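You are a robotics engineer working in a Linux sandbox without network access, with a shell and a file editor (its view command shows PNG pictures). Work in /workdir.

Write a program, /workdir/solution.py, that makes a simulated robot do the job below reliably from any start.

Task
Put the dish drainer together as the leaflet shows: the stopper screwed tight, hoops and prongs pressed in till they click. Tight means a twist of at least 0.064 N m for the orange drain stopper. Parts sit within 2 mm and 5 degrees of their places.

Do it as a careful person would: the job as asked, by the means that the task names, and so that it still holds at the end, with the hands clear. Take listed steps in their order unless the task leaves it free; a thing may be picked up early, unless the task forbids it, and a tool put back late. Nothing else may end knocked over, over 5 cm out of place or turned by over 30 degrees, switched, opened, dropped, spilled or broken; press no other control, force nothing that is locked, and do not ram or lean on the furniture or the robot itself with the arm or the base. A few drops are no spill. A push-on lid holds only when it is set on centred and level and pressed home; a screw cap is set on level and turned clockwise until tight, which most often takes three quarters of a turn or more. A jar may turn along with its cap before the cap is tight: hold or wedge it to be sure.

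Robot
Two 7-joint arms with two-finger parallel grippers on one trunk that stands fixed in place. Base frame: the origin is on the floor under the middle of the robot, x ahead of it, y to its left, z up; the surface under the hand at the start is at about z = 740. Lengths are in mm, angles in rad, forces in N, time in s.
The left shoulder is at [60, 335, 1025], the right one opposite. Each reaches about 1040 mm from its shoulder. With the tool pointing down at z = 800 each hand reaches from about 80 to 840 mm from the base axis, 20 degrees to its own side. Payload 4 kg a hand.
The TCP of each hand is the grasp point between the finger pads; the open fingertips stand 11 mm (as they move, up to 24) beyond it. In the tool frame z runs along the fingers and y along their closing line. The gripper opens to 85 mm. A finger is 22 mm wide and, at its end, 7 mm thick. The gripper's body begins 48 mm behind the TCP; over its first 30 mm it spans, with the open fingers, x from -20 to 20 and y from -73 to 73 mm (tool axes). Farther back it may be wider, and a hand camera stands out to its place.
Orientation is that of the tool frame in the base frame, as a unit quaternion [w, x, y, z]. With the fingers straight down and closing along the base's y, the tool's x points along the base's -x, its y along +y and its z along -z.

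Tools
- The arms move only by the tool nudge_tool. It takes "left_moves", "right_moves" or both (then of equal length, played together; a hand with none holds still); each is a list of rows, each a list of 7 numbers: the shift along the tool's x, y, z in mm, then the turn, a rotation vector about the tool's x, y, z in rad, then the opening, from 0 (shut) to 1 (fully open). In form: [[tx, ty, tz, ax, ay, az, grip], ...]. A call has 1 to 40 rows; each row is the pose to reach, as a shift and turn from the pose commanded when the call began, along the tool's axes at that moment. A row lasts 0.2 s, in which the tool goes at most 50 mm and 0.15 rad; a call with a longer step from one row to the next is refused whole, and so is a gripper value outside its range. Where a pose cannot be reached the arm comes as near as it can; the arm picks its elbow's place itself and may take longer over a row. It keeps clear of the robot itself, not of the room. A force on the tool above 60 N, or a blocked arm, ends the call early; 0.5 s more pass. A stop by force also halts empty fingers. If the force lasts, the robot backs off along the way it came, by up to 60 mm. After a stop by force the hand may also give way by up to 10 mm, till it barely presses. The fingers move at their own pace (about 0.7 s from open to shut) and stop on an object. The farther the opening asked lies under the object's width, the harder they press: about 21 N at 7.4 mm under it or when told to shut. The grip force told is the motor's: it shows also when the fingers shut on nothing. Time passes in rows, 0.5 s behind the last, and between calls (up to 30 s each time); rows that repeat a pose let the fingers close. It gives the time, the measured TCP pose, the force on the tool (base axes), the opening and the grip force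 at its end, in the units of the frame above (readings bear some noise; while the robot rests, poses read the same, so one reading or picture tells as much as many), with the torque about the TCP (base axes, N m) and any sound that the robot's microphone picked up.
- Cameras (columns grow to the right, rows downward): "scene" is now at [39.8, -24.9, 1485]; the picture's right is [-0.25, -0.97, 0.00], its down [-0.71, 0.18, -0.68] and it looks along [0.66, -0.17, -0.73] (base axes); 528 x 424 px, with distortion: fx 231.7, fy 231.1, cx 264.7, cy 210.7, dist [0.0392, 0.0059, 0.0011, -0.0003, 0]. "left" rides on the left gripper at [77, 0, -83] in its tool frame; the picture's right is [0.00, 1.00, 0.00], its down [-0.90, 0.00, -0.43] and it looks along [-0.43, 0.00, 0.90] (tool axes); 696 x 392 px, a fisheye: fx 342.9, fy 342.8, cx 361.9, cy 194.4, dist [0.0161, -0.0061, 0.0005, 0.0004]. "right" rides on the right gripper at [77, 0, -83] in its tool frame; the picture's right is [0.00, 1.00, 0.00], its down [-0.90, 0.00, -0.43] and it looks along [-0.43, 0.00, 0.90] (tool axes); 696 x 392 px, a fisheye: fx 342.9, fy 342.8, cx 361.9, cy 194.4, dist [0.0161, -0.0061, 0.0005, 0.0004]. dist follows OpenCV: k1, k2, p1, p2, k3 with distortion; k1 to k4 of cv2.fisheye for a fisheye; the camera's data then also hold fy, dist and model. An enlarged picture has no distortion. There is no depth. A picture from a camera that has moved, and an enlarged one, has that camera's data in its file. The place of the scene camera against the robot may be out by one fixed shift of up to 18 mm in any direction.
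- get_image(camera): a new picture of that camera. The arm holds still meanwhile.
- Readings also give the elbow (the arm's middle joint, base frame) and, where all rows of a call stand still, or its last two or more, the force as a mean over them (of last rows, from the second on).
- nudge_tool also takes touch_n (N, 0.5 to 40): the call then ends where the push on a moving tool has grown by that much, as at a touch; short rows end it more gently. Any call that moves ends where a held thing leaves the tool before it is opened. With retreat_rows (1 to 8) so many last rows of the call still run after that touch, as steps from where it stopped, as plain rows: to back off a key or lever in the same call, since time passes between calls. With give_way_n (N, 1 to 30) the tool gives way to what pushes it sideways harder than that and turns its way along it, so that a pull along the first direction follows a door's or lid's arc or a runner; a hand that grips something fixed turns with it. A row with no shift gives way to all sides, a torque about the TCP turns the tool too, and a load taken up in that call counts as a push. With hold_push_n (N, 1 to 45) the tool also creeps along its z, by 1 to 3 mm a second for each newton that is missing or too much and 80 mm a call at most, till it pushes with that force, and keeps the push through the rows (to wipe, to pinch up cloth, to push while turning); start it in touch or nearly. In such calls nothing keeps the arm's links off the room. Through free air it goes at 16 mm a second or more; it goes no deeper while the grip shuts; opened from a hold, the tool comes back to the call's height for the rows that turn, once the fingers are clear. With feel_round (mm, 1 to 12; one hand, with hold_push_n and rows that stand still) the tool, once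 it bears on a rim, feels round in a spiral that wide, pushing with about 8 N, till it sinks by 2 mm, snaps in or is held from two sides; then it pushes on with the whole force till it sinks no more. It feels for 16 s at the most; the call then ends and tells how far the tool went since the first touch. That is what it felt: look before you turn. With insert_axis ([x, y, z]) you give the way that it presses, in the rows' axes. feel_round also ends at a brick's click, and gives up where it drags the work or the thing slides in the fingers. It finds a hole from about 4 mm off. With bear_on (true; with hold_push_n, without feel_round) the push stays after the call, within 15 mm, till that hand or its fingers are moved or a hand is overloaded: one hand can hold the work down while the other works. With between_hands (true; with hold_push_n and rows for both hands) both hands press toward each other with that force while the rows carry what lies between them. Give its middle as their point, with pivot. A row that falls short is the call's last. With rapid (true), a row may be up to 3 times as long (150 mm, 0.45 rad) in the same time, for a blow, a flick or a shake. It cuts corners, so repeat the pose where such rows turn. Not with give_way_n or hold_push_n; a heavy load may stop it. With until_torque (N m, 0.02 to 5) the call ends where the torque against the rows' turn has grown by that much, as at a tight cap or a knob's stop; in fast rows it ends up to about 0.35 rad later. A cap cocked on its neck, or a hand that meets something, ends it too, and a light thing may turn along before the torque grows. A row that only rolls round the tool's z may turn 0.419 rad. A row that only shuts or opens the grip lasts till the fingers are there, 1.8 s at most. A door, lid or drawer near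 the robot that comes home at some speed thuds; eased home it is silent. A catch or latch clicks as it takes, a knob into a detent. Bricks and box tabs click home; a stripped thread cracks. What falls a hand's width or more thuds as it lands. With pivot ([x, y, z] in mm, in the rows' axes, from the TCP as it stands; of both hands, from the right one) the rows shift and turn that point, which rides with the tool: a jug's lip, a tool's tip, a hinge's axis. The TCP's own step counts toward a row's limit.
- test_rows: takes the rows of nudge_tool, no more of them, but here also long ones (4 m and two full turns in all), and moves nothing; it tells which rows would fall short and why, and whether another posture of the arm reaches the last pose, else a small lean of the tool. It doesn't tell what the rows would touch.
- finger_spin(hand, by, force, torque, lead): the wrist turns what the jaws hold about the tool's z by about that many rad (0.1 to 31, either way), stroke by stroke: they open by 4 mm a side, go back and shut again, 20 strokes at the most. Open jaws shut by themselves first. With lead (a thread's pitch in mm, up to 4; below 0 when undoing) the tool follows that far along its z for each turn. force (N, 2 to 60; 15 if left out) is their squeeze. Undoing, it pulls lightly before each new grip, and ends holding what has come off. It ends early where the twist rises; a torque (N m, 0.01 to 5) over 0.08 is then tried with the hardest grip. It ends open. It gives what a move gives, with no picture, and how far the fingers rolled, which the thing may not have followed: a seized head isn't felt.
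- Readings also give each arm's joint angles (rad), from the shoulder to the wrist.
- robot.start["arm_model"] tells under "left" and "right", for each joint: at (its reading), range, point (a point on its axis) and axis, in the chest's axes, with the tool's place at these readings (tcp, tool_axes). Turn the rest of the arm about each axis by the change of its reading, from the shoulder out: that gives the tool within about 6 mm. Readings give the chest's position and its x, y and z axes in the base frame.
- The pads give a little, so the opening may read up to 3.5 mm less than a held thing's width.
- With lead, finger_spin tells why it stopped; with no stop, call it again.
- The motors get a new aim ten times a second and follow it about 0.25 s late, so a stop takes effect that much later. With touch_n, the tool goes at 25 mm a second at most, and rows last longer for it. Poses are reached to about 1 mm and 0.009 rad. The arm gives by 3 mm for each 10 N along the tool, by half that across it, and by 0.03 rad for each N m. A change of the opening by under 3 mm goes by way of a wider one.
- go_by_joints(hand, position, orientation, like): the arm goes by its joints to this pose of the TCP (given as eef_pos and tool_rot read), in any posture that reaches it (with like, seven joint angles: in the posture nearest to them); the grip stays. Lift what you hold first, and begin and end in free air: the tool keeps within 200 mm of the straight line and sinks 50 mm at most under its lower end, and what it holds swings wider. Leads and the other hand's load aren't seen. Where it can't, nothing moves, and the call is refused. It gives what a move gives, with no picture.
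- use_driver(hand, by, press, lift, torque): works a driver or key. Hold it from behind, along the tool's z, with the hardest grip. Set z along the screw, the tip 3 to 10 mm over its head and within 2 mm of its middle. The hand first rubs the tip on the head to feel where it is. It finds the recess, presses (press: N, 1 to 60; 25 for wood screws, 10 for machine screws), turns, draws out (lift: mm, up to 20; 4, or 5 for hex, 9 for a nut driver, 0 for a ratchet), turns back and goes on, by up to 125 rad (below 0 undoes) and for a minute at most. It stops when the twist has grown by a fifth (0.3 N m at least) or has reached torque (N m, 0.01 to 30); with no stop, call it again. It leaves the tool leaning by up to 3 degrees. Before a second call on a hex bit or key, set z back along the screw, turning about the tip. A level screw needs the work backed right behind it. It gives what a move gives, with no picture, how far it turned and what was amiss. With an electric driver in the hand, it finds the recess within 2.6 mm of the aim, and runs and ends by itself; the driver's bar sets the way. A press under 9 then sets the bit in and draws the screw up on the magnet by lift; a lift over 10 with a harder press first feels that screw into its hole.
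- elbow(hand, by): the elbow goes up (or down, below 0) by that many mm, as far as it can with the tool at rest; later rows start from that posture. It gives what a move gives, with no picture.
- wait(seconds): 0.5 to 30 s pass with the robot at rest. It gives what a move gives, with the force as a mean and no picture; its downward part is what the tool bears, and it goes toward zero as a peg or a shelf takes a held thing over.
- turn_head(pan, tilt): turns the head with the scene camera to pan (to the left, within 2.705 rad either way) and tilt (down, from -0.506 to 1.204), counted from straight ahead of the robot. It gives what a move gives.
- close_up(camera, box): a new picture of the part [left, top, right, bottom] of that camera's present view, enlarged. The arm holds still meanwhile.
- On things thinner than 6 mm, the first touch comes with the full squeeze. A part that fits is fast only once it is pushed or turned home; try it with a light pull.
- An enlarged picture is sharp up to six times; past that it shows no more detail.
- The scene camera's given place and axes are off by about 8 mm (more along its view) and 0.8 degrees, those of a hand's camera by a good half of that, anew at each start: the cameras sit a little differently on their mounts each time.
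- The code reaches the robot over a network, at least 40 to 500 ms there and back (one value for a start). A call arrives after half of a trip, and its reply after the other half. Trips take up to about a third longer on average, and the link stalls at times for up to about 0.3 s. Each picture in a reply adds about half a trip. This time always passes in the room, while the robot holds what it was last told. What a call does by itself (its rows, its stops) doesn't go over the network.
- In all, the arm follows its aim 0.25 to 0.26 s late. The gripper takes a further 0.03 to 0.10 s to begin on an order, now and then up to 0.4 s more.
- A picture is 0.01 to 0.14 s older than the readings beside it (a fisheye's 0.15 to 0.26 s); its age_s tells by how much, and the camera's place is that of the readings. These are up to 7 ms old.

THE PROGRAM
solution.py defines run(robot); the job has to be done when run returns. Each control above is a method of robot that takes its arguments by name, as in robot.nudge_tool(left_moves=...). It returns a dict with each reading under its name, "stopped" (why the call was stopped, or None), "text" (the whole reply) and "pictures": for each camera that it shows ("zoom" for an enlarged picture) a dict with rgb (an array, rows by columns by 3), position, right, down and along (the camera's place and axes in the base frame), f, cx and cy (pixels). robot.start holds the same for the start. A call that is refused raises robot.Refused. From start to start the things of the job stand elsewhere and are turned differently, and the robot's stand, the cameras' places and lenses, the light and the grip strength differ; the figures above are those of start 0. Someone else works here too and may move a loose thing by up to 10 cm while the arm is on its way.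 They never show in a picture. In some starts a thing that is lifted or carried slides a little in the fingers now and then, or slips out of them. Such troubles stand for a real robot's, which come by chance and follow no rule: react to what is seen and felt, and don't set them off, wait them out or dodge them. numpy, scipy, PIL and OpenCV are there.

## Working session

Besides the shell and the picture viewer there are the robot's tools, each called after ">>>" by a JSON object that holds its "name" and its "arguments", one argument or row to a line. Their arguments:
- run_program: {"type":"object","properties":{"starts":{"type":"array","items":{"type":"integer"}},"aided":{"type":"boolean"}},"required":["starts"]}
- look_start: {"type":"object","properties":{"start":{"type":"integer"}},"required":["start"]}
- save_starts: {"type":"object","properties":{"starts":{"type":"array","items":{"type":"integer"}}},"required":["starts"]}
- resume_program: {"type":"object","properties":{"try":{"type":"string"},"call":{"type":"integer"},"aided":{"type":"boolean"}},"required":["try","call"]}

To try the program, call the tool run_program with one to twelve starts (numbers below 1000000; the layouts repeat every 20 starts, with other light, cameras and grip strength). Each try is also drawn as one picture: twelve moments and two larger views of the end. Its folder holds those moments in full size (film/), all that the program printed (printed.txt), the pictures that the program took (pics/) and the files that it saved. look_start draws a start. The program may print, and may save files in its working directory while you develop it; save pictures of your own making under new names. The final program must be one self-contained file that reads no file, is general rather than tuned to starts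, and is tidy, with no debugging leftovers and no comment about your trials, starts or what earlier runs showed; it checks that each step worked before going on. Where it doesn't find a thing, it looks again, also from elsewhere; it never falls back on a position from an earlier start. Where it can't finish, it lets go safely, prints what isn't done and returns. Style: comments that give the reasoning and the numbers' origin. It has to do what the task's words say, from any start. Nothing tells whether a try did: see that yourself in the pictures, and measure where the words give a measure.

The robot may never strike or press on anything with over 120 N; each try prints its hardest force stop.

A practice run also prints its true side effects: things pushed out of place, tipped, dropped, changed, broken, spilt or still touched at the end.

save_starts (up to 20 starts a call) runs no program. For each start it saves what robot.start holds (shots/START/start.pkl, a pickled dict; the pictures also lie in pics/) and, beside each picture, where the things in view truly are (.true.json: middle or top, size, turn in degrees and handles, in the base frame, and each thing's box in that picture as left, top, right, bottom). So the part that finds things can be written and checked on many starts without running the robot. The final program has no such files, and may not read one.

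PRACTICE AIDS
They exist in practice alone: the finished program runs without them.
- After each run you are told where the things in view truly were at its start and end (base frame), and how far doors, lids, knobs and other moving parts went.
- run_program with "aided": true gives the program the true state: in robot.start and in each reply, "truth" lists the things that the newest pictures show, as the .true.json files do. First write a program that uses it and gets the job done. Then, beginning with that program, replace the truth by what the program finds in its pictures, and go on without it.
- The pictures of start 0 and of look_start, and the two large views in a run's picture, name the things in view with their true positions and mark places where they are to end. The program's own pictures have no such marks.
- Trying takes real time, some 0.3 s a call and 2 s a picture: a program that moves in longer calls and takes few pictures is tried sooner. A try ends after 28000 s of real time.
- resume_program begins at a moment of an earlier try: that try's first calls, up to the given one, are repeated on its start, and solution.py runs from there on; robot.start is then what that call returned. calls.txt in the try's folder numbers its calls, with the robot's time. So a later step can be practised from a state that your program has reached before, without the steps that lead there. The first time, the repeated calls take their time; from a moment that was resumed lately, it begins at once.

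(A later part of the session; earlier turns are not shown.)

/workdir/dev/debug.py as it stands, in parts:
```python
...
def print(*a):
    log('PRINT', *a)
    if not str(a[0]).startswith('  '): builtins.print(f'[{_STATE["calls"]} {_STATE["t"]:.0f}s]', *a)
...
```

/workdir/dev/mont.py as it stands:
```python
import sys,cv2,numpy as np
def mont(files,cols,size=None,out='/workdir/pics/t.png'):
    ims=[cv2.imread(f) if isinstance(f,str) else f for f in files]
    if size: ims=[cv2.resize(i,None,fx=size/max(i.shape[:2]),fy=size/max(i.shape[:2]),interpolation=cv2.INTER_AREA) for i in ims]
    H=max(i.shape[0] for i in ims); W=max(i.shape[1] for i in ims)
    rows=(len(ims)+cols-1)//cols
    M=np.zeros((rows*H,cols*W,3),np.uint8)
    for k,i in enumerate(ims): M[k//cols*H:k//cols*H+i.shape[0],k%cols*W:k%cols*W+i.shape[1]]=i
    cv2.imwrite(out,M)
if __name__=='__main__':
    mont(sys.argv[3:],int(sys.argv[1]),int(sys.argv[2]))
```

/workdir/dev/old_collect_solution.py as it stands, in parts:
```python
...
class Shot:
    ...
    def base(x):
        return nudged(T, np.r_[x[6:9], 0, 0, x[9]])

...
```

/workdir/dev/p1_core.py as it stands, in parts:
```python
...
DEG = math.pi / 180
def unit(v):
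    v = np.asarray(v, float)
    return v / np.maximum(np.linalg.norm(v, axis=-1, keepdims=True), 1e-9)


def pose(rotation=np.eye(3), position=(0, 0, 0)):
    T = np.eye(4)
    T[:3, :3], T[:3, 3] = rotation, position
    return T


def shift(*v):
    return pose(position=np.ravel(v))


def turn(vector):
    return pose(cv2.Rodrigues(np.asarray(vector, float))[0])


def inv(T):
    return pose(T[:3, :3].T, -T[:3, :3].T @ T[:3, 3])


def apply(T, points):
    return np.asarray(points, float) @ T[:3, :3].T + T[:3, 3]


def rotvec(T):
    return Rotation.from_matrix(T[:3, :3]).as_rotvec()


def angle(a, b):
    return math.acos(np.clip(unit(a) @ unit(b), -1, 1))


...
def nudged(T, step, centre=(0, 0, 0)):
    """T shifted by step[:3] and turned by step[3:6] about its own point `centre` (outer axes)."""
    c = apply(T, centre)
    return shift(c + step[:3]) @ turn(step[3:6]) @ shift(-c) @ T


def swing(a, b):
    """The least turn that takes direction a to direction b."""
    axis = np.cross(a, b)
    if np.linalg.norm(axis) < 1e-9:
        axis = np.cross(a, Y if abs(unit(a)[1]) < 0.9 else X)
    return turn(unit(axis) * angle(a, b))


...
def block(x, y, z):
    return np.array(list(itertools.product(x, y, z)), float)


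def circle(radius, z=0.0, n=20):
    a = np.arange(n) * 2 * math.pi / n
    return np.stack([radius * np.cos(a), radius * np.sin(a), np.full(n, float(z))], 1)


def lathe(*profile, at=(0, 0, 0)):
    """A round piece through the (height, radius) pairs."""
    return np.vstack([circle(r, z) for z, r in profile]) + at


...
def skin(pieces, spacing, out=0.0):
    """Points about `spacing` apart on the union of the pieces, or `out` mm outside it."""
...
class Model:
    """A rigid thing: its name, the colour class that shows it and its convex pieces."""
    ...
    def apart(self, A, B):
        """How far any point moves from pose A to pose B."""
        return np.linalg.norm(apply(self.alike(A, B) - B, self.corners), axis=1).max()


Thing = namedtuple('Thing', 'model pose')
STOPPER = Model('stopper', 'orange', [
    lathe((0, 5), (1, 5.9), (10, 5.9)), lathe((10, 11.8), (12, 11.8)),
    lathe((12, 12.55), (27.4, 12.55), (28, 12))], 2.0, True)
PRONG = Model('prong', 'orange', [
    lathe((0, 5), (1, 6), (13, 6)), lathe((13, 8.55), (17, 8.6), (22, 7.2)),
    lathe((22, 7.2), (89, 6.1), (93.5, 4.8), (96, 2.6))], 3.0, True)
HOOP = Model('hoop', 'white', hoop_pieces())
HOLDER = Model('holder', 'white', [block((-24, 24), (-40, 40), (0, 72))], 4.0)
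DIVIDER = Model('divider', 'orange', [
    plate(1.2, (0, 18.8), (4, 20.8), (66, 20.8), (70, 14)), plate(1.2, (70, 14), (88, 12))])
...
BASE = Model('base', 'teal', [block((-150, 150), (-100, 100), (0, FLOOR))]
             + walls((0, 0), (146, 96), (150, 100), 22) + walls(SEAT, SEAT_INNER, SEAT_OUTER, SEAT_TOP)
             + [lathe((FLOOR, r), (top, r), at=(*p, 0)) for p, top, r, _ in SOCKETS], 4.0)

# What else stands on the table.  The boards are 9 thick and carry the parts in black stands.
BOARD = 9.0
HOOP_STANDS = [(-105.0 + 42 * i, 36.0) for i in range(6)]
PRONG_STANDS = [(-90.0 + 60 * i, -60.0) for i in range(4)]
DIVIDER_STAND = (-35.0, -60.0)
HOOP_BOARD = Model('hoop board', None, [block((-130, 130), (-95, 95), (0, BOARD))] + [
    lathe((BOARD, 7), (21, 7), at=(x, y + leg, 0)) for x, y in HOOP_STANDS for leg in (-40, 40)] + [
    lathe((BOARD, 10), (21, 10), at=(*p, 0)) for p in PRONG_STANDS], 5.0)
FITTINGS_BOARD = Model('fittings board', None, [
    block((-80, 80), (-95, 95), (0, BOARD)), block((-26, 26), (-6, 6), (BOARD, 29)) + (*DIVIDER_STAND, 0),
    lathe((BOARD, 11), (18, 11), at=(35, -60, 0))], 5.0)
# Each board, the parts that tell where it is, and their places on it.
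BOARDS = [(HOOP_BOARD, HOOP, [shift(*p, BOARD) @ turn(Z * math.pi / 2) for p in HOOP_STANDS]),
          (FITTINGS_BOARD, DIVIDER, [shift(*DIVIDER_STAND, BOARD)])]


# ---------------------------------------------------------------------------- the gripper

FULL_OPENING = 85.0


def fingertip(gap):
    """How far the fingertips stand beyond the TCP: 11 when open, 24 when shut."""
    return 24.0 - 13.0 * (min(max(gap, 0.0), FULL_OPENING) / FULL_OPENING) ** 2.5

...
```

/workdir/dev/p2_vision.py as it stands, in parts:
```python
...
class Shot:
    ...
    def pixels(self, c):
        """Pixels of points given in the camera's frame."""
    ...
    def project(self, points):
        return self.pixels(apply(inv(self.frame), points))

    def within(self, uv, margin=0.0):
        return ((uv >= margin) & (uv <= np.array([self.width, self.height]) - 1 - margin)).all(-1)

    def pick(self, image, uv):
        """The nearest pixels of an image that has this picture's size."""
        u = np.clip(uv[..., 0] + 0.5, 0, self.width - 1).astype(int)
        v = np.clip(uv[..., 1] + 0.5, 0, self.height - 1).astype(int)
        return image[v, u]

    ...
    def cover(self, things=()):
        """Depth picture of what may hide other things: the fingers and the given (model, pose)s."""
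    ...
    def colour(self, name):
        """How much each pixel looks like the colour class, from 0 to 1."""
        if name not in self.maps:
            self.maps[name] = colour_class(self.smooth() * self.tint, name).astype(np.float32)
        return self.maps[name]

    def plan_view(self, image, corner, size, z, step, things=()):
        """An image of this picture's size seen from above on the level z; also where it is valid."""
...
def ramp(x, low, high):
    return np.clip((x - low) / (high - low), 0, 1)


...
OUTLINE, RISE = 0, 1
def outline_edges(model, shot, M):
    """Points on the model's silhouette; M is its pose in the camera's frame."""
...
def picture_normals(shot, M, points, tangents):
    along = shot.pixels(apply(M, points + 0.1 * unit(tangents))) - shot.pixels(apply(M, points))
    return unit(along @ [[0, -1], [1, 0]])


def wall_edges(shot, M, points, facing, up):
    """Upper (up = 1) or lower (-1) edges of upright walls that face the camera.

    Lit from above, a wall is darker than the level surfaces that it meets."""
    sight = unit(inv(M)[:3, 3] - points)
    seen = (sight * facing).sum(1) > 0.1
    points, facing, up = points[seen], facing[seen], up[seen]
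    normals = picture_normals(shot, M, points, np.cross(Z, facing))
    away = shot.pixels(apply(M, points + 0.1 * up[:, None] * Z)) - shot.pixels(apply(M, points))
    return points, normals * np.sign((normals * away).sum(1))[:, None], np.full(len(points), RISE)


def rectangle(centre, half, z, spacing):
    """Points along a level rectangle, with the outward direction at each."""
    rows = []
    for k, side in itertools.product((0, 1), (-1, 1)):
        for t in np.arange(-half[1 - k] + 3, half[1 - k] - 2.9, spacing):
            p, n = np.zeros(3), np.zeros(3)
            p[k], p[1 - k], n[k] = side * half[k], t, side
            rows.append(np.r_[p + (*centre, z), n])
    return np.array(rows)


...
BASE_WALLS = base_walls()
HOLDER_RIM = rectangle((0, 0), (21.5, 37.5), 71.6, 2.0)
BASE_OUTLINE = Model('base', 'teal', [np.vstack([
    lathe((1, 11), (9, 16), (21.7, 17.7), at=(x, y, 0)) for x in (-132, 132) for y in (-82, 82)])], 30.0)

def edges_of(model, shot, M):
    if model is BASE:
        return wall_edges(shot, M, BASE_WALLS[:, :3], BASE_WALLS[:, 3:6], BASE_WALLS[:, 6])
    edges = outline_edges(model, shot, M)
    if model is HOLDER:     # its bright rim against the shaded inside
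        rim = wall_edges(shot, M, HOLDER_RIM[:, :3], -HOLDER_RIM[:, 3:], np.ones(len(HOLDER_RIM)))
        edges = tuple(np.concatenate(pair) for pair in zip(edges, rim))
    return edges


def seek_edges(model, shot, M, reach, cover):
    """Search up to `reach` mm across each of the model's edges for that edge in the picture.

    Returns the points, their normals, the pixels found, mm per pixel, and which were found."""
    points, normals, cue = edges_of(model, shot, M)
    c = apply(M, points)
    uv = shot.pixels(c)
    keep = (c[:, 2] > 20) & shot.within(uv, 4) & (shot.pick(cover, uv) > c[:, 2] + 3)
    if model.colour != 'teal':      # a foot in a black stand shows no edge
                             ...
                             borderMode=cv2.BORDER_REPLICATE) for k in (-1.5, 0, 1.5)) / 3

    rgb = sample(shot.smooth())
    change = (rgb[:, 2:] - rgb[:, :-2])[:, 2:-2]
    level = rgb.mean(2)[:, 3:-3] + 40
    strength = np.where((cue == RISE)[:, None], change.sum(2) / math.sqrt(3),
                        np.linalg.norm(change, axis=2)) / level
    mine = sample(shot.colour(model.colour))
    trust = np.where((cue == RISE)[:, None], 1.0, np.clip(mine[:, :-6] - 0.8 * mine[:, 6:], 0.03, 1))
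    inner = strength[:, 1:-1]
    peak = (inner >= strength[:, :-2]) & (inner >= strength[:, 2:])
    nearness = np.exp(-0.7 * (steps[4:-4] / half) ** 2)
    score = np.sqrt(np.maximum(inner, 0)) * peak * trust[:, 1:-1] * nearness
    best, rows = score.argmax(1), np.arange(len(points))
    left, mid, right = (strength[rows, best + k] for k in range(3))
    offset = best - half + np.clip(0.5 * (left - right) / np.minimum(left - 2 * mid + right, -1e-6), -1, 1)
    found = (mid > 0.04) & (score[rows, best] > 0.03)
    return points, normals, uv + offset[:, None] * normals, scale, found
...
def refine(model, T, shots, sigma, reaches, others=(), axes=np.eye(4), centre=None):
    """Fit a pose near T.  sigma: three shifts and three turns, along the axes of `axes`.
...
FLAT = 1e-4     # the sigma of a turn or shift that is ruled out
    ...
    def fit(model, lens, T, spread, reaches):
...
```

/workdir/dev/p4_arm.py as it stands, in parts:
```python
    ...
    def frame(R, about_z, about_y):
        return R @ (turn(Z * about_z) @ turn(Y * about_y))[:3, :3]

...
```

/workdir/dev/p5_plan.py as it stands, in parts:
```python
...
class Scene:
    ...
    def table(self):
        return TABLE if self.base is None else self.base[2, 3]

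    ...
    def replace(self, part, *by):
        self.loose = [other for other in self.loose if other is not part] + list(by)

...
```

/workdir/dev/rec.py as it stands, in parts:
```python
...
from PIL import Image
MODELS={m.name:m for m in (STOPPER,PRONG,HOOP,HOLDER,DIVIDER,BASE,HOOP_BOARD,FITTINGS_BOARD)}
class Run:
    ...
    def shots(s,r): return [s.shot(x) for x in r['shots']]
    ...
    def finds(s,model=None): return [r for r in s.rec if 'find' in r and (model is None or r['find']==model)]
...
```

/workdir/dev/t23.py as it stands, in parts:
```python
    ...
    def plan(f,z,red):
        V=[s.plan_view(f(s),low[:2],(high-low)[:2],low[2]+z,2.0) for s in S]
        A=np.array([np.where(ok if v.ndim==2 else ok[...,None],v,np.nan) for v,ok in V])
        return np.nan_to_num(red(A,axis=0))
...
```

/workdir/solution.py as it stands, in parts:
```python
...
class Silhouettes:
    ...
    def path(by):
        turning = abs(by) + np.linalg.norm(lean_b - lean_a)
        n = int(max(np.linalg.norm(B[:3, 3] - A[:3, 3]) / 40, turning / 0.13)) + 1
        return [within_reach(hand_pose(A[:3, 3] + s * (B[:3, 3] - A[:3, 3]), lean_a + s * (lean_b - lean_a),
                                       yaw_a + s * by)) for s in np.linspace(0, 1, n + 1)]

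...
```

View /workdir/pics/t.png

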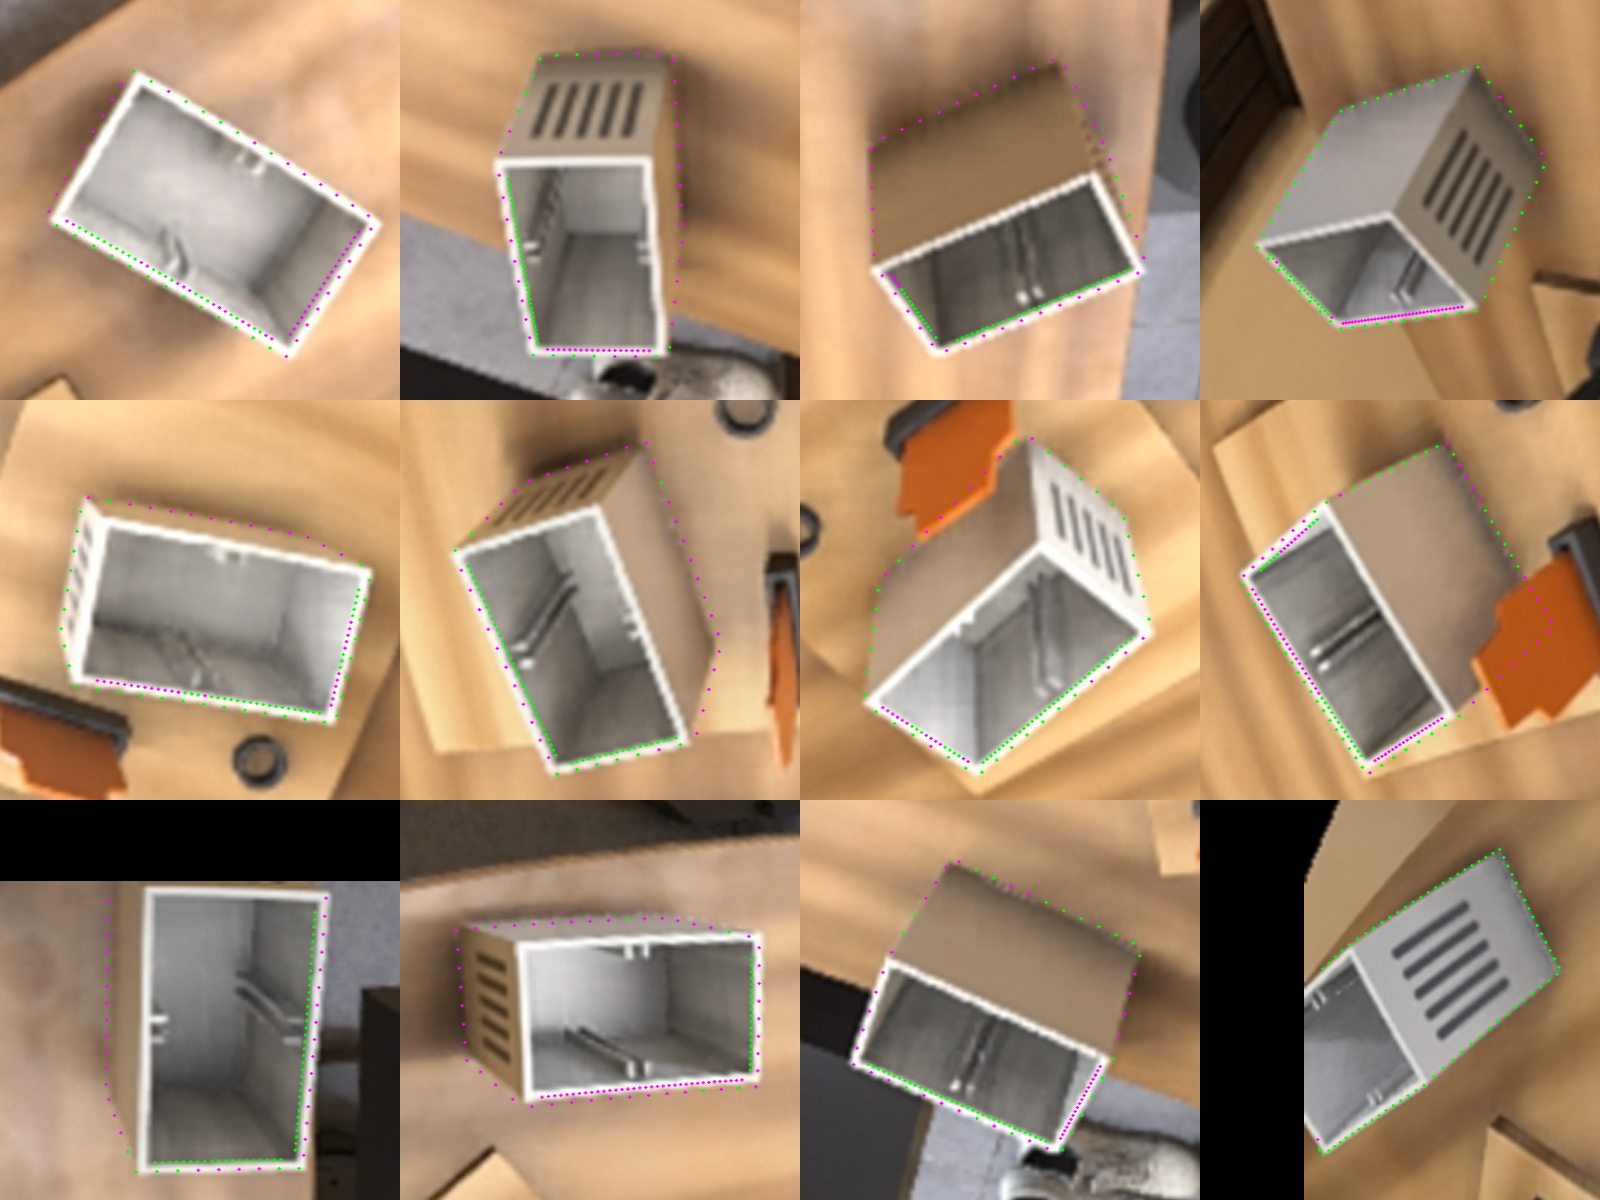

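```bash
cd /workdir/dev; python3 - <<'E'
import re
s=open('p2_vision.py').read()
old=s[s.index("def wall_edges("):s.index("def rectangle(")]
new='''def rising_edges(shot, M, points, tangents, brighter):
    """Edges across which the picture gets brighter in the given direction of the model."""
    normals = picture_normals(shot, M, points, tangents)
    away = shot.pixels(apply(M, points + 0.1 * brighter)) - shot.pixels(apply(M, points))
    return points, normals * np.sign((normals * away).sum(1))[:, None], np.full(len(points), RISE)


'''
s=s.replace(old,new)
s=s.replace("HOLDER_RIM = rectangle((0, 0), (21.5, 37.5), 71.6, 2.0)\n",
"""# Rows of (point, the way to the middle of the rim) for both edges of the holder's rim.
HOLDER_RIM = np.vstack([rectangle((0, 0), (21.5, 37.5), 71.8, 4.0),
                        rectangle((0, 0), (24.0, 40.0), 71.8, 4.0) * (1, 1, 1, -1, -1, -1)])
""")
old=s[s.index("def edges_of("):s.index("def seek_edges(")]
new='''def edges_of(model, shot, M):
    """Lit from above, walls are darker than the level surfaces that they meet."""
    eye = inv(M)[:3, 3]
    if model is BASE:
        rows = BASE_WALLS[(unit(eye - BASE_WALLS[:, :3]) * BASE_WALLS[:, 3:6]).sum(1) > 0.1]
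        return rising_edges(shot, M, rows[:, :3], np.cross(Z, rows[:, 3:6]), rows[:, 6:] * Z)
    edges = outline_edges(model, shot, M)
    if model is HOLDER and unit(eye - 72 * Z)[2] > 0.3:     # its walls take on the table's colour
        rim = rising_edges(shot, M, HOLDER_RIM[:, :3], np.cross(Z, HOLDER_RIM[:, 3:]), HOLDER_RIM[:, 3:])
        edges = tuple(np.concatenate(pair) for pair in zip(edges, rim))
    return edges


'''
s=s.replace(old,new)
s=s.replace("""    trust = np.where((cue == RISE)[:, None], 1.0, np.clip(mine[:, :-6] - 0.8 * mine[:, 6:], 0.03, 1))
""","""    least = 0.25 if model.colour == 'white' else 0.03      # white in the shade looks like wood
    trust = np.where((cue == RISE)[:, None], 1.0, np.clip(mine[:, :-6] - 0.8 * mine[:, 6:], least, 1))
""")
open('p2_vision.py','w').write(s)

s=open('p1_core.py').read()
old=s[s.index("# What else stands on the table."):s.index("# ---------------------------------------------------------------------------- the gripper")]
new='''# What else stands on the table.  The boards are 9 thick and carry the parts in black stands.
BOARD = 9.0
HOOP_STANDS = [(-105.0 + 42 * i, 36.0) for i in range(6)]
LEG_STANDS = [(x, y + leg) for x, y in HOOP_STANDS for leg in (-40, 40)]
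PRONG_STANDS = [(-90.0 + 60 * i, -60.0) for i in range(4)]
# black, bare: points that are on a stand, and beside one.  places: where parts stand on it.
Board = namedtuple('Board', 'model black bare places')
BOARDS = [
    Board(Model('hoop board', None, [block((-130, 130), (-95, 95), (0, BOARD))]
                + [lathe((BOARD, 7), (21, 7), at=(*p, 0)) for p in LEG_STANDS]
                + [lathe((BOARD, 10), (21, 10), at=(*p, 0)) for p in PRONG_STANDS], 5.0),
          LEG_STANDS + PRONG_STANDS,
          [(x + 21, y) for x, y in LEG_STANDS] + [(x + 30, y - dy) for x, y in PRONG_STANDS for dy in (0, 22)],
          [Thing(HOOP, shift(*p, BOARD) @ turn(Z * math.pi / 2)) for p in HOOP_STANDS]
          + [Thing(PRONG, shift(*p, BOARD)) for p in PRONG_STANDS]),
    Board(Model('fittings board', None, [block((-80, 80), (-95, 95), (0, BOARD)),
                                         block((-61, -9), (-66, -54), (BOARD, 29)),
                                         lathe((BOARD, 11), (18, 11), at=(35, -60, 0))], 5.0),
          [(-55, -60), (-35, -60), (-15, -60), (35, -68), (35, -52), (35, -60)],
          [(8, -60), (-75, -60), (60, -60), (-35, -80), (-35, -40), (35, -85), (35, -35), (-105, -60)],
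          [Thing(DIVIDER, shift(-35, -60, BOARD))])]


'''
s=s.replace(old,new)
open('p1_core.py','w').write(s)
E
cat > p3_find.py <<'E'


# ---------------------------------------------------------------------------- the table from above

def consensus(shots, colour, corner, size, z, step):
    """The share of the shots that show the colour at each place of the level z."""
    views = [s.plan_view(s.colour(colour), corner, size, z, step) for s in shots]
    return sum(v * valid for v, valid in views) / np.maximum(sum(valid for _, valid in views), 2)


class Plan:
    """Where the table is bare, where parts may lie at all, and where there are black stands."""

    CORNER, SIZE, STEP = np.array([100.0, -1100.0]), (950, 1700), 2.0

    def __init__(self, shots, base):
        def seen(colour, height):
            return consensus(shots, colour, self.CORNER, self.SIZE, base[2, 3] + height, self.STEP)

        self.table, self.wood = base[2, 3], seen('wood', 0)
        # The table is the convex hull of the wood round the base; the floor may look like wood, too.
        on_base = self.footprint(BASE, base, 25)
        patches, _ = label(self.shrunk(self.wood > 0.8, 8) | on_base)
        top = self.filled(np.argwhere(patches == patches[on_base].max()))
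        # A gap in the wood that is wider than any part is the leaflet, the tub or the cloth.
        other = ~self.shrunk(~self.shrunk((self.wood < 0.25) & ~on_base, 48), 60)
        self.open = top & ~other
        self.stands = cv2.GaussianBlur(seen('black', BOARD + 6) + 0.3 * (1 - seen('wood', BOARD + 2)), (0, 0), 2)
        self.stands *= self.open & ~on_base

    def shrunk(self, mask, radius):
        return self.STEP * cv2.distanceTransform(mask.astype(np.uint8), cv2.DIST_L2, 5) > radius

    def filled(self, cells):
        outline = cv2.convexHull(cells[:, ::-1].astype(np.int32))
        return cv2.fillConvexPoly(np.zeros(self.wood.shape, np.uint8), outline, 1) > 0

    def footprint(self, model, T, margin):
        return ~self.shrunk(~self.filled((apply(T, model.corners)[:, :2] - self.CORNER) / self.STEP), margin)

    def at(self, image, points):
        cells = np.clip((points[..., :2] - self.CORNER) / self.STEP + 0.5, 0, np.array(image.shape) - 1)
        return image[tuple(np.moveaxis(cells.astype(int), -1, 0))]

    def find_board(self, board, others):
        """The pose at which the board's black stands show, with wood beside them; or None."""
        free = ~np.any([self.footprint(*other, 5) for other in others] + [self.stands < 0.4], 0)
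        spots = (self.CORNER + self.STEP * np.argwhere(free)) @ (1, 1j)
        yaws, n = np.arange(0, 360, 1.5) * DEG, len(board.black)
        pattern = np.exp(1j * yaws)[:, None] * ((np.array(board.black + board.bare) - board.black[-1]) @ (1, 1j))
        best, least = None, 0.2
        for spot in spots:
            points = spot + pattern
            shown = np.minimum(self.at(self.stands, np.stack([points.real, points.imag], -1)), 0.8)
            score = shown[:, :n].mean(1) - shown[:, n:].mean(1)
            if score.max() > least:
                least = score.max()
                best = shift(spot.real, spot.imag, self.table) @ turn(Z * yaws[score.argmax()])
        return None if best is None else best @ shift(-np.r_[board.black[-1], 0])


# ---------------------------------------------------------------------------- finding the parts

UPRIGHT, ON_EDGE, FLAT_ON, INVERTED = (turn(v * math.pi / 2) for v in (0 * X, X, Y, 2 * X))
SELF_STANDING = (STOPPER, HOLDER)       # the others stand only in a stand or socket


class Search:
    """Where each view shows a part's colour, projected onto the table under a box of the room."""

    STEP, RIM = 2.0, 130.0

    def __init__(self, model, shots, low, high, known):
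        self.model, self.low, self.high, self.corner = model, low, high, low[:2] - self.RIM
        self.views = []
        for shot in shots:
            image = np.dstack([shot.colour(model.colour), shot.colour('black')])
            image, valid = shot.plan_view(image, self.corner, (high - low)[:2] + 2 * self.RIM, low[2], self.STEP, known)
            valid[[0, -1]] = valid[:, [0, -1]] = False
            # Thin parts must not fall between the probes; a black stand may hide a part's foot.
            black = 0.55 * image[..., 1]
            on, round_it = (np.maximum(c, black) for c in (cv2.dilate(image[..., 0], np.ones((3, 3))), image[..., 0]))
            # Views from afar count less.
            eye = shot.frame[:3, 3]
            spots = self.corner + self.STEP * np.moveaxis(np.indices(valid.shape), 0, -1)
            sight = valid * ramp(np.linalg.norm(spots - eye[:2], axis=-1) / (eye[2] - low[2]), 2.2, 0.9)
            self.views.append((eye, np.dstack([on * sight, round_it * sight, sight]).astype(np.float32)))
        # The probes, from the part's middle: all over it, then just inside its outmost corners.
        self.random = np.random.default_rng(0)
        self.inside = self.random.choice(skin(model.pieces, 3.0, -1.0), 32) - model.centre
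        if model is HOLDER:
            self.inside = self.random.permutation(block(*[(-0.85, 0, 0.85)] * 3) * (24, 40, 41))
        ways = unit(self.random.normal(size=(60, 3)) / np.ptp(model.corners, axis=0))
        self.hull = model.corners[np.unique((ways @ model.corners.T).argmax(1))] - model.centre
        self.probes = np.vstack([self.inside, self.hull - unit(self.hull)])

    def spots(self, eye, points):
        drop = (eye[2] - self.low[2]) / np.maximum(eye[2] - points[..., 2:], 1)
        return (eye[:2] - self.corner + (points[..., :2] - eye[:2]) * drop) / self.STEP

    @staticmethod
    def read(image, spots):
        at = np.moveaxis(spots + 0.5, -1, 0).astype(np.intp)
        return np.moveaxis(image.reshape(-1, 3)[np.ravel_multi_index(at, image.shape[:2], 'clip')], -1, 0)

    def agreed(self, points):
        """The share of the views that see each point which show the colour there."""
        on, _, sight = sum(self.read(image, self.spots(eye, points)) for eye, image in self.views)
        return on / np.maximum(sight, 1.6)

    def match(self, points):
        """For each set of probes: the colour on them less that 4 mm outside their outline."""
        total, count = np.zeros(len(points)), np.zeros(len(points))
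        ways = circle(1.0, n=12)[:, :2]
        # Only the top of the holder is lit well enough to look white.
        weights = ramp(points[..., 2] - points[..., 2].max(1)[:, None], -25, -12) ** (self.model is HOLDER)
        weights /= weights.sum(1)[:, None]
        for eye, image in self.views:
            rows = self.read(image, self.spots(eye, points[:, :6]))[2].any(1)
            spots = self.spots(eye, points[rows])
            outmost = np.take_along_axis(spots, (ways @ spots.transpose(0, 2, 1)).argmax(2)[..., None], 1)
            on, _, seen = (self.read(image, spots) * weights[rows]).sum(2)
            _, round_it, seen_round = self.read(image, outmost + ways * 4 / self.STEP).mean(2)
            # Glare can spoil a view, so none counts for less than nothing.
            total[rows] += np.maximum((2 * on - seen) * seen_round - round_it * seen, 0)
            count[rows] += seen * seen_round
        return total / np.maximum(count, 1.6)

    def foot(self, R):
        return (R[:, 2] @ self.hull.T).min(1)

    def score(self, R, p):
        """How likely the part is at these turns and places of its middle, up to about 1."""
        height = self.foot(R) + p[:, 2] - self.low[2]
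        odd = ramp(height, -2, -8) + 0.1 * ramp(height, BOARD, 20) + 0.1 * ramp(height, 20, 60)     # sunk, afloat
        odd += 0.03 * (R[:, 2, 2] < 0.95) + (R[:, 2, 2] < -0.5) * (self.model not in SELF_STANDING)
        return self.match(self.probes @ R.transpose(0, 2, 1) + p[:, None]) - odd

    def value(self, T):
        return self.score(T[None, :3, :3], apply(T, self.model.centre)[None])[0]

    def scatter(self, plan):
        """Random poses through the coloured spots of the room, most of them at rest."""
        random = self.random
        grid = np.stack(np.meshgrid(*(np.arange(a + 2, b, 5.0) for a, b in zip(self.low, self.high)), indexing='ij'), -1)
        patches, _ = label((self.agreed(grid) > 0.66) & plan.at(plan.open, grid), np.ones((3, 3, 3)))
        # A wide patch of the colour gets few more tries than a part.
        sizes = np.bincount(patches.ravel())[patches].ravel()
        chance = (patches.ravel() > 0) * np.minimum(sizes / 30, (sizes / 30) ** -0.7) + 1e-9
        n = int(np.clip(chance.sum() * 40, 6000, 40000))
        rests = np.array([UPRIGHT, UPRIGHT, UPRIGHT, ON_EDGE, ON_EDGE, FLAT_ON, INVERTED])[:, :3, :3]
        R = Rotation.from_rotvec(np.outer(random.uniform(0, 2 * math.pi, n), Z)).as_matrix() @ random.choice(rests, n)
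        any_way = np.arange(n) % 4 == 0
        R[any_way] = Rotation.random(any_way.sum(), random_state=0).as_matrix()
        p = random.choice(grid.reshape(-1, 3), n, p=chance / chance.sum())
        p -= np.einsum('nij,nj->ni', R, random.choice(self.inside, n))
        p[:, 2] = np.where(any_way, p[:, 2], self.low[2] + random.uniform(0, BOARD, n) - self.foot(R))
        return R, p

    def guesses(self, plan):
        """The likeliest poses: random ones are scored, and the better ones are bred."""
        model, random = self.model, self.random
        R, p = self.scatter(plan)
        value = np.concatenate([self.score(R[k:k + 4000], p[k:k + 4000]) for k in range(0, len(p), 4000)])
        for keep, spread in zip((800, 500, 300, 200, 150, 100), (6, 5, 4, 3, 2, 1)):
            # Only the best pose of each place and attitude lives on, so that no part crowds out another.
            order = np.argsort(-value)
            kind = np.c_[p / 12, 2 * R[:, 2, 2], 2 * abs(R[:, 0, 2 if model.round else 0])].round()
            best = order[np.sort(np.unique(kind[order], axis=0, return_index=True)[1])[:keep]]
            R, p, value = R[best], p[best], value[best]
            for k in range(12):
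                free = (1, 1, 1) if k % 2 else (0, 0, 1)      # every other step keeps it resting as it is
                R1 = Rotation.from_rotvec(random.normal(0, spread / model.radius, p.shape) * free).as_matrix() @ R
                p1 = p + random.normal(0, 0.6 * spread, p.shape) * (1, 1, free[0])
                value1 = self.score(R1, p1)
                better = value1 > value
                R[better], p[better], value[better] = R1[better], p1[better], value1[better]
        found = []
        for k in np.argsort(-value):
            T = pose(R[k], p[k]) @ shift(-model.centre)
            near = [other for other in found if np.linalg.norm(apply(T - other, model.centre)) < 20]
            if value[k] > 0.3 and len(near) < 4 and all(model.apart(T, other) > 10 for other in near):
                found.append(T)
        return found


def sharpest(shots, point, count=4):
    """The views that show the point in most detail."""
    showing = [s for s in shots if s.within(s.project(point), 15) and s.pick(s.cover(), s.project(point)) > 1e5]
    return sorted(showing, key=lambda s: np.linalg.norm(s.frame[:3, 3] - point) / s.f[0])[:count]


def upright(T):
    return T[2, 2] > 0.9999


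def fit_part(model, T, shots, others, spread=4.0):
    """Fit a part that is within about `spread` mm of T; one that stands upright stays so."""
    turning = spread / model.radius
    rising, tipping = (0.7, FLAT) if upright(T) else (spread / 2, turning)
    reaches = (1.5 * spread, spread, spread / 2, 1.2)
    return refine(model, T, shots, (spread, spread, rising, tipping, tipping, turning), reaches, others)


def variants(model, guess, table):
    """Poses that look much like the guess from afar, each with a bonus for how usual it is."""
    found = [(guess, 0.0), (guess @ shift(model.centre) @ INVERTED @ shift(-model.centre), 0.0)]
    if model not in SELF_STANDING:
        found = [(T, bonus) for T, bonus in found if T[2, 2] > -0.5]
    for T, _ in list(found):
        if T[2, 2] > 0.9:
            T = nudged(T, np.r_[0, 0, 0, rotvec(swing(T[:3, 2], Z))], model.centre)
            heights = (0.0, BOARD) if model in SELF_STANDING else (BOARD,)
            found += [(shift(0, 0, table + h - T[2, 3]) @ T, 0.05 if model in SELF_STANDING else 0.25)
                      for h in heights if abs(table + h - T[2, 3]) < 12] + [(T, 0.02)]
    return found


def find_parts(model, count, shots, low, high, known, plan, stands=()):
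    """Up to `count` parts of this kind in a box over the table: in the stands, then anywhere."""
    found = []
    for anywhere in (False, True):
        if len(found) == count or not (anywhere or len(stands)):
            continue
        search, fits = Search(model, shots, low, high, known + found), []
        guesses = search.guesses(plan)[:6 + 4 * (count - len(found))] if anywhere else stands
        for guess in guesses:
            views = sharpest(shots, apply(guess, model.centre))
            for T, bonus in variants(model, guess, low[2]) if anywhere else [(guess, 0.0)]:
                T, share = fit_part(model, T, views, known + found) if len(views) > 1 else (T, 0)
                value = search.value(T)
                DBG.append((model.name, anywhere, T, share, value, bonus))
                if share > 0.4 and value > 0.2:
                    fits.append((share + value + bonus, T))
        for _, T in sorted(fits, key=lambda fit: -fit[0]):
            if len(found) < count and all(np.linalg.norm(apply(T - other.pose, model.centre)) > 20 for other in found):
                found.append(Thing(model, T))
    return found
DBG = []
E
cat > t22.py <<'E'
from rec import *
from multiprocessing import Pool
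cv2.setNumThreads(1)
def alltruth(R):
    out={}
    for r in R.rec:
        for t in r.get('truth') or []:
            if 'centre' in t:
                l=out.setdefault(t['name'],[])
                if all(np.linalg.norm(np.array(t['centre'])-u['centre'])>8 for u in l): l.append(t)
    return out
def one(name):
    R=Run(name); r=R.finds()[0]; S=R.shots(r); TR=alltruth(R); base=[x['base'] for x in R.rec if 'base' in x][0]
    line=name[-2:]; loose=[]; t0=time.time(); P=Plan(S,base); boards=[]; places=[]
    for b in BOARDS:
        T=P.find_board(b,boards)
        if T is not None:
            boards.append(Thing(b.model,T)); places+=[Thing(m,T@U) for m,U in b.places]
            t=TR[b.model.name][0]; e=np.linalg.norm(T[:2,3]-t["centre"][:2]); line+=f' | {"**"*int(e>8)}{b.model.name[:3]} {e:.0f}'
        else: line+=' | **none'
    line+=f' {time.time()-t0:.0f}s'
    for model,count in ((PRONG,4),(DIVIDER,1),(STOPPER,1),(HOLDER,1),(HOOP,6)):
        if len(sys.argv)>1 and model.name not in sys.argv[1]: continue
        del DBG[:]
        t0=time.time(); F=find_parts(model,count,S,r['low'],r['high'],loose,P,[p.pose for p in places if p.model is model]); loose=loose+F
        tr=[t for k,l in TR.items() if model.name in k and 'board' not in k for t in l]
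        errs=[]
        for f in F:
            c=apply(f.pose,model.centre); t=min(tr,key=lambda t:np.linalg.norm(c-t['centre']))
            errs.append((np.linalg.norm(c-t['centre']),abs(angle(f.pose[:3,2],Z)/DEG-t['tilt'])))
        e=np.array(errs).reshape(-1,2); bad=len(F)<count or e[:,0].max()>3.5 or e[:,1].max()>4
        q=np.array([d[3:5] for d in DBG if any(d[2] is f.pose for f in F)] or [[0,0]]).min(0)
        line+=f' | {"**" if bad else ""}{model.name[:4]} {len(F)} {e[:,0].max() if len(e) else 0:.1f}mm {e[:,1].max() if len(e) else 0:.0f}d {q[0]:.2f}/{q[1]:.2f} {time.time()-t0:.0f}s'
    im=np.dstack([P.open*100,np.clip(P.stands,0,1)*255,P.wood*100]).astype(np.uint8)[::-1,::-1]
    return line,np.ascontiguousarray(im)
if __name__=='__main__':
    names=[os.path.basename(d) for d in sorted(glob.glob('/workdir/runs/01[34]_*'))]
    if len(sys.argv)>2: names=[n for n in names if n[-2:] in sys.argv[2:]]
    ims=[]
    with Pool(2) as p:
        for l,im in p.imap(one,names): print(l,flush=True); ims.append(im)
    mont(ims,4,450)
E
sed -i 's/MODELS={m.name:m for m in (STOPPER,PRONG,HOOP,HOLDER,DIVIDER,BASE,HOOP_BOARD,FITTINGS_BOARD)}/MODELS={m.name:m for m in (STOPPER,PRONG,HOOP,HOLDER,DIVIDER,BASE,*[b.model for b in BOARDS])}/' rec.py
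export OMP_NUM_THREADS=1 OPENBLAS_NUM_THREADS=1; time python3 t22.py
```

```text
20 | hoo 6 | **fit 293 4s | **pron 4 3.8mm 0d 0.55/0.73 1s | **divi 1 3.9mm 3d 0.65/0.61 4s | stop 1 2.4mm 0d 0.65/0.59 3s | **hold 1 1.5mm 166d 0.87/0.91 5s | hoop 6 1.7mm 0d 0.67/0.53 1s
21 | hoo 3 | **fit 329 5s | pron 4 2.2mm 0d 0.77/0.78 1s | divi 1 1.3mm 0d 0.45/0.47 4s | stop 1 1.6mm 0d 0.63/0.75 3s | **hold 1 2.9mm 179d 0.82/0.73 6s | hoop 6 2.0mm 0d 0.67/0.53 1s
22 | hoo 4 | fit 4 5s | pron 4 1.6mm 0d 0.81/0.72 1s | divi 1 0.7mm 0d 0.65/0.51 4s | stop 1 1.1mm 0d 0.89/0.94 4s | **hold 1 0.9mm 180d 0.98/0.91 6s | hoop 6 1.6mm 0d 0.72/0.77 1s
23 | **none | **fit 294 3s | **pron 2 1.8mm 0d 0.72/0.72 4s | divi 1 1.8mm 0d 0.67/0.52 4s | stop 1 1.8mm 0d 0.66/0.80 4s | **hold 1 2.8mm 180d 0.80/0.95 5s | **hoop 4 2.5mm 0d 0.66/0.72 8s
24 | hoo 5 | fit 3 6s | pron 4 1.7mm 0d 0.67/0.79 1s | divi 1 1.2mm 0d 0.70/0.52 1s | stop 1 0.8mm 0d 0.62/0.73 4s | hold 1 0.6mm 0d 0.70/0.99 6s | hoop 6 2.7mm 0d 0.65/0.55 1s
25 | hoo 4 | fit 1 4s | pron 4 1.5mm 0d 0.80/0.64 1s | divi 1 1.2mm 0d 0.55/0.47 1s | **stop 1 1.5mm 5d 0.72/0.81 4s | **hold 1 1.3mm 180d 0.91/0.92 5s | hoop 6 1.6mm 0d 0.67/0.72 1s
26 | hoo 7 | fit 1 4s | **pron 4 53.2mm 94d 0.41/0.41 6s | **divi 1 3.5mm 0d 0.49/0.49 1s | stop 1 1.0mm 0d 0.79/0.90 4s | **hold 1 0.9mm 179d 0.97/0.96 6s | **hoop 5 3.0mm 0d 0.69/0.62 10s
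27 | hoo 2 | fit 2 4s | pron 4 0.9mm 0d 0.81/0.77 1s | divi 1 1.0mm 0d 0.51/0.53 4s | stop 1 1.1mm 0d 0.76/0.94 4s | **hold 1 0.9mm 180d 0.95/0.96 5s | hoop 6 1.4mm 0d 0.68/0.67 1s
28 | hoo 0 | fit 4 3s | pron 4 1.3mm 0d 0.83/0.77 1s | divi 1 1.9mm 0d 0.62/0.41 4s | stop 1 1.6mm 0d 0.86/0.93 4s | **hold 1 2.3mm 164d 0.97/0.97 5s | hoop 6 1.3mm 0d 0.73/0.64 1s
29 | hoo 2 | fit 4 4s | pron 4 2.8mm 0d 0.76/0.33 1s | divi 1 0.7mm 0d 0.57/0.54 1s | **stop 1 9.0mm 109d 0.55/0.82 4s | hold 1 1.1mm 0d 0.95/0.94 7s | hoop 6 1.2mm 0d 0.70/0.68 1s
30 | hoo 5 | **fit 612 3s | **pron 2 0.9mm 0d 0.84/0.77 5s | divi 1 0.8mm 0d 0.62/0.54 3s | stop 1 0.7mm 0d 0.80/0.81 2s | **hold 1 1.3mm 155d 1.00/0.97 6s | hoop 6 2.2mm 0d 0.71/0.53 1s
31 | hoo 2 | **fit 805 4s | pron 4 1.7mm 0d 0.61/0.63 1s | divi 1 1.9mm 0d 0.54/0.48 3s | stop 1 1.3mm 0d 0.60/0.69 3s | **hold 1 3.0mm 164d 0.90/0.91 5s | hoop 6 1.6mm 0d 0.67/0.74 1s
32 | hoo 5 | **fit 635 4s | pron 4 3.0mm 0d 0.67/0.83 1s | divi 1 1.2mm 0d 0.63/0.42 4s | **stop 1 1.3mm 10d 0.56/0.85 3s | hold 1 1.2mm 0d 0.80/0.93 5s | hoop 6 2.2mm 0d 0.63/0.67 1s
33 | hoo 4 | fit 2 3s | pron 4 1.5mm 0d 0.80/0.69 1s | divi 1 1.2mm 0d 0.63/0.48 4s | stop 1 1.2mm 0d 0.73/0.79 3s | **hold 1 1.7mm 179d 0.79/0.77 5s | hoop 6 2.5mm 0d 0.72/0.68 1s
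34 | hoo 1 | fit 3 4s | pron 4 1.9mm 0d 0.68/0.70 1s | divi 1 1.4mm 0d 0.73/0.53 4s | stop 1 1.8mm 0d 0.86/0.96 3s | **hold 1 2.1mm 180d 0.95/0.96 5s | hoop 6 1.9mm 0d 0.64/0.66 1s
35 | **none | fit 1 3s | **pron 0 0.0mm 0d 0.00/0.00 4s | divi 1 1.7mm 0d 0.48/0.50 1s | stop 1 0.6mm 0d 0.64/0.69 3s | **hold 1 2.5mm 179d 0.83/0.78 5s | hoop 6 1.2mm 0d 0.63/0.66 10s
36 | hoo 4 | fit 2 4s | pron 4 1.7mm 0d 0.84/0.73 1s | **divi 1 4.3mm 0d 0.83/0.49 4s | stop 1 1.5mm 0d 0.82/0.78 3s | **hold 1 1.4mm 179d 0.97/0.92 5s | hoop 6 2.1mm 0d 0.67/0.68 1s
37 | hoo 2 | fit 3 3s | pron 4 1.6mm 0d 0.69/0.55 1s | divi 1 2.1mm 0d 0.50/0.43 4s | stop 1 1.6mm 0d 0.69/0.82 3s | **hold 1 2.8mm 179d 0.87/0.81 6s | hoop 6 1.4mm 0d 0.74/0.63 1s
38 | hoo 5 | fit 3 4s | pron 4 1.4mm 0d 0.77/0.77 1s | **divi 1 4.6mm 0d 0.77/0.54 4s | stop 1 1.8mm 3d 0.65/0.62 3s | **hold 1 1.0mm 180d 0.94/0.96 5s | hoop 6 1.9mm 0d 0.67/0.70 1s
39 | hoo 4 | **fit 337 4s | pron 4 1.7mm 0d 0.75/0.73 1s | divi 1 0.9mm 0d 0.73/0.55 4s | stop 1 1.1mm 0d 0.51/0.69 3s | **hold 1 2.4mm 158d 0.86/0.95 4s | hoop 6 1.5mm 0d 0.69/0.61 1s
real	3m21.609s
user	6m30.388s
sys	0m3.259s
```

View /workdir/pics/t.png

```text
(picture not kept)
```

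```bash
cd /workdir/dev; python3 - <<'E'
from rec import *
for n in ('013_start21','013_start25','014_start33'):
    R=Run(n); S=R.shots(R.finds()[0]); m=np.max([s.rgb.max(2) for s in S],0)
    v,u=np.nonzero(m<25); s=S[0]; q=(np.c_[u,v]-s.middle)/s.f; r=np.linalg.norm(q,axis=1)
    print(len(u),s.middle,s.f,r.min() if len(r) else None)
    for sx in(-1,1):
        for sy in(-1,1):
            k=(q[:,0]*sx>0)&(q[:,1]*sy>0)
            if k.any(): print('  ',sx,sy,k.sum(),r[k].min().round(3),u[k].min(),u[k].max(),v[k].min(),v[k].max())
E
```

```text
1950 [361.4 193.9] [342.9 342.8] 0.6569021868835558
   -1 -1 574 1.136 0 23 0 48
   -1 1 1045 0.657 0 201 341 391
   1 1 331 0.703 544 636 348 386
1513 [361.4 193.9] [342.9 342.8] 0.6075231088938731
   -1 -1 574 1.136 0 23 0 48
   -1 1 770 0.608 0 211 336 391
   1 1 169 0.652 535 622 333 368
1639 [361.4 193.9] [342.9 342.8] 0.57676479467279
   -1 -1 576 1.135 0 24 0 48
   -1 1 843 0.577 0 217 328 391
   1 1 220 0.608 521 606 326 391
```

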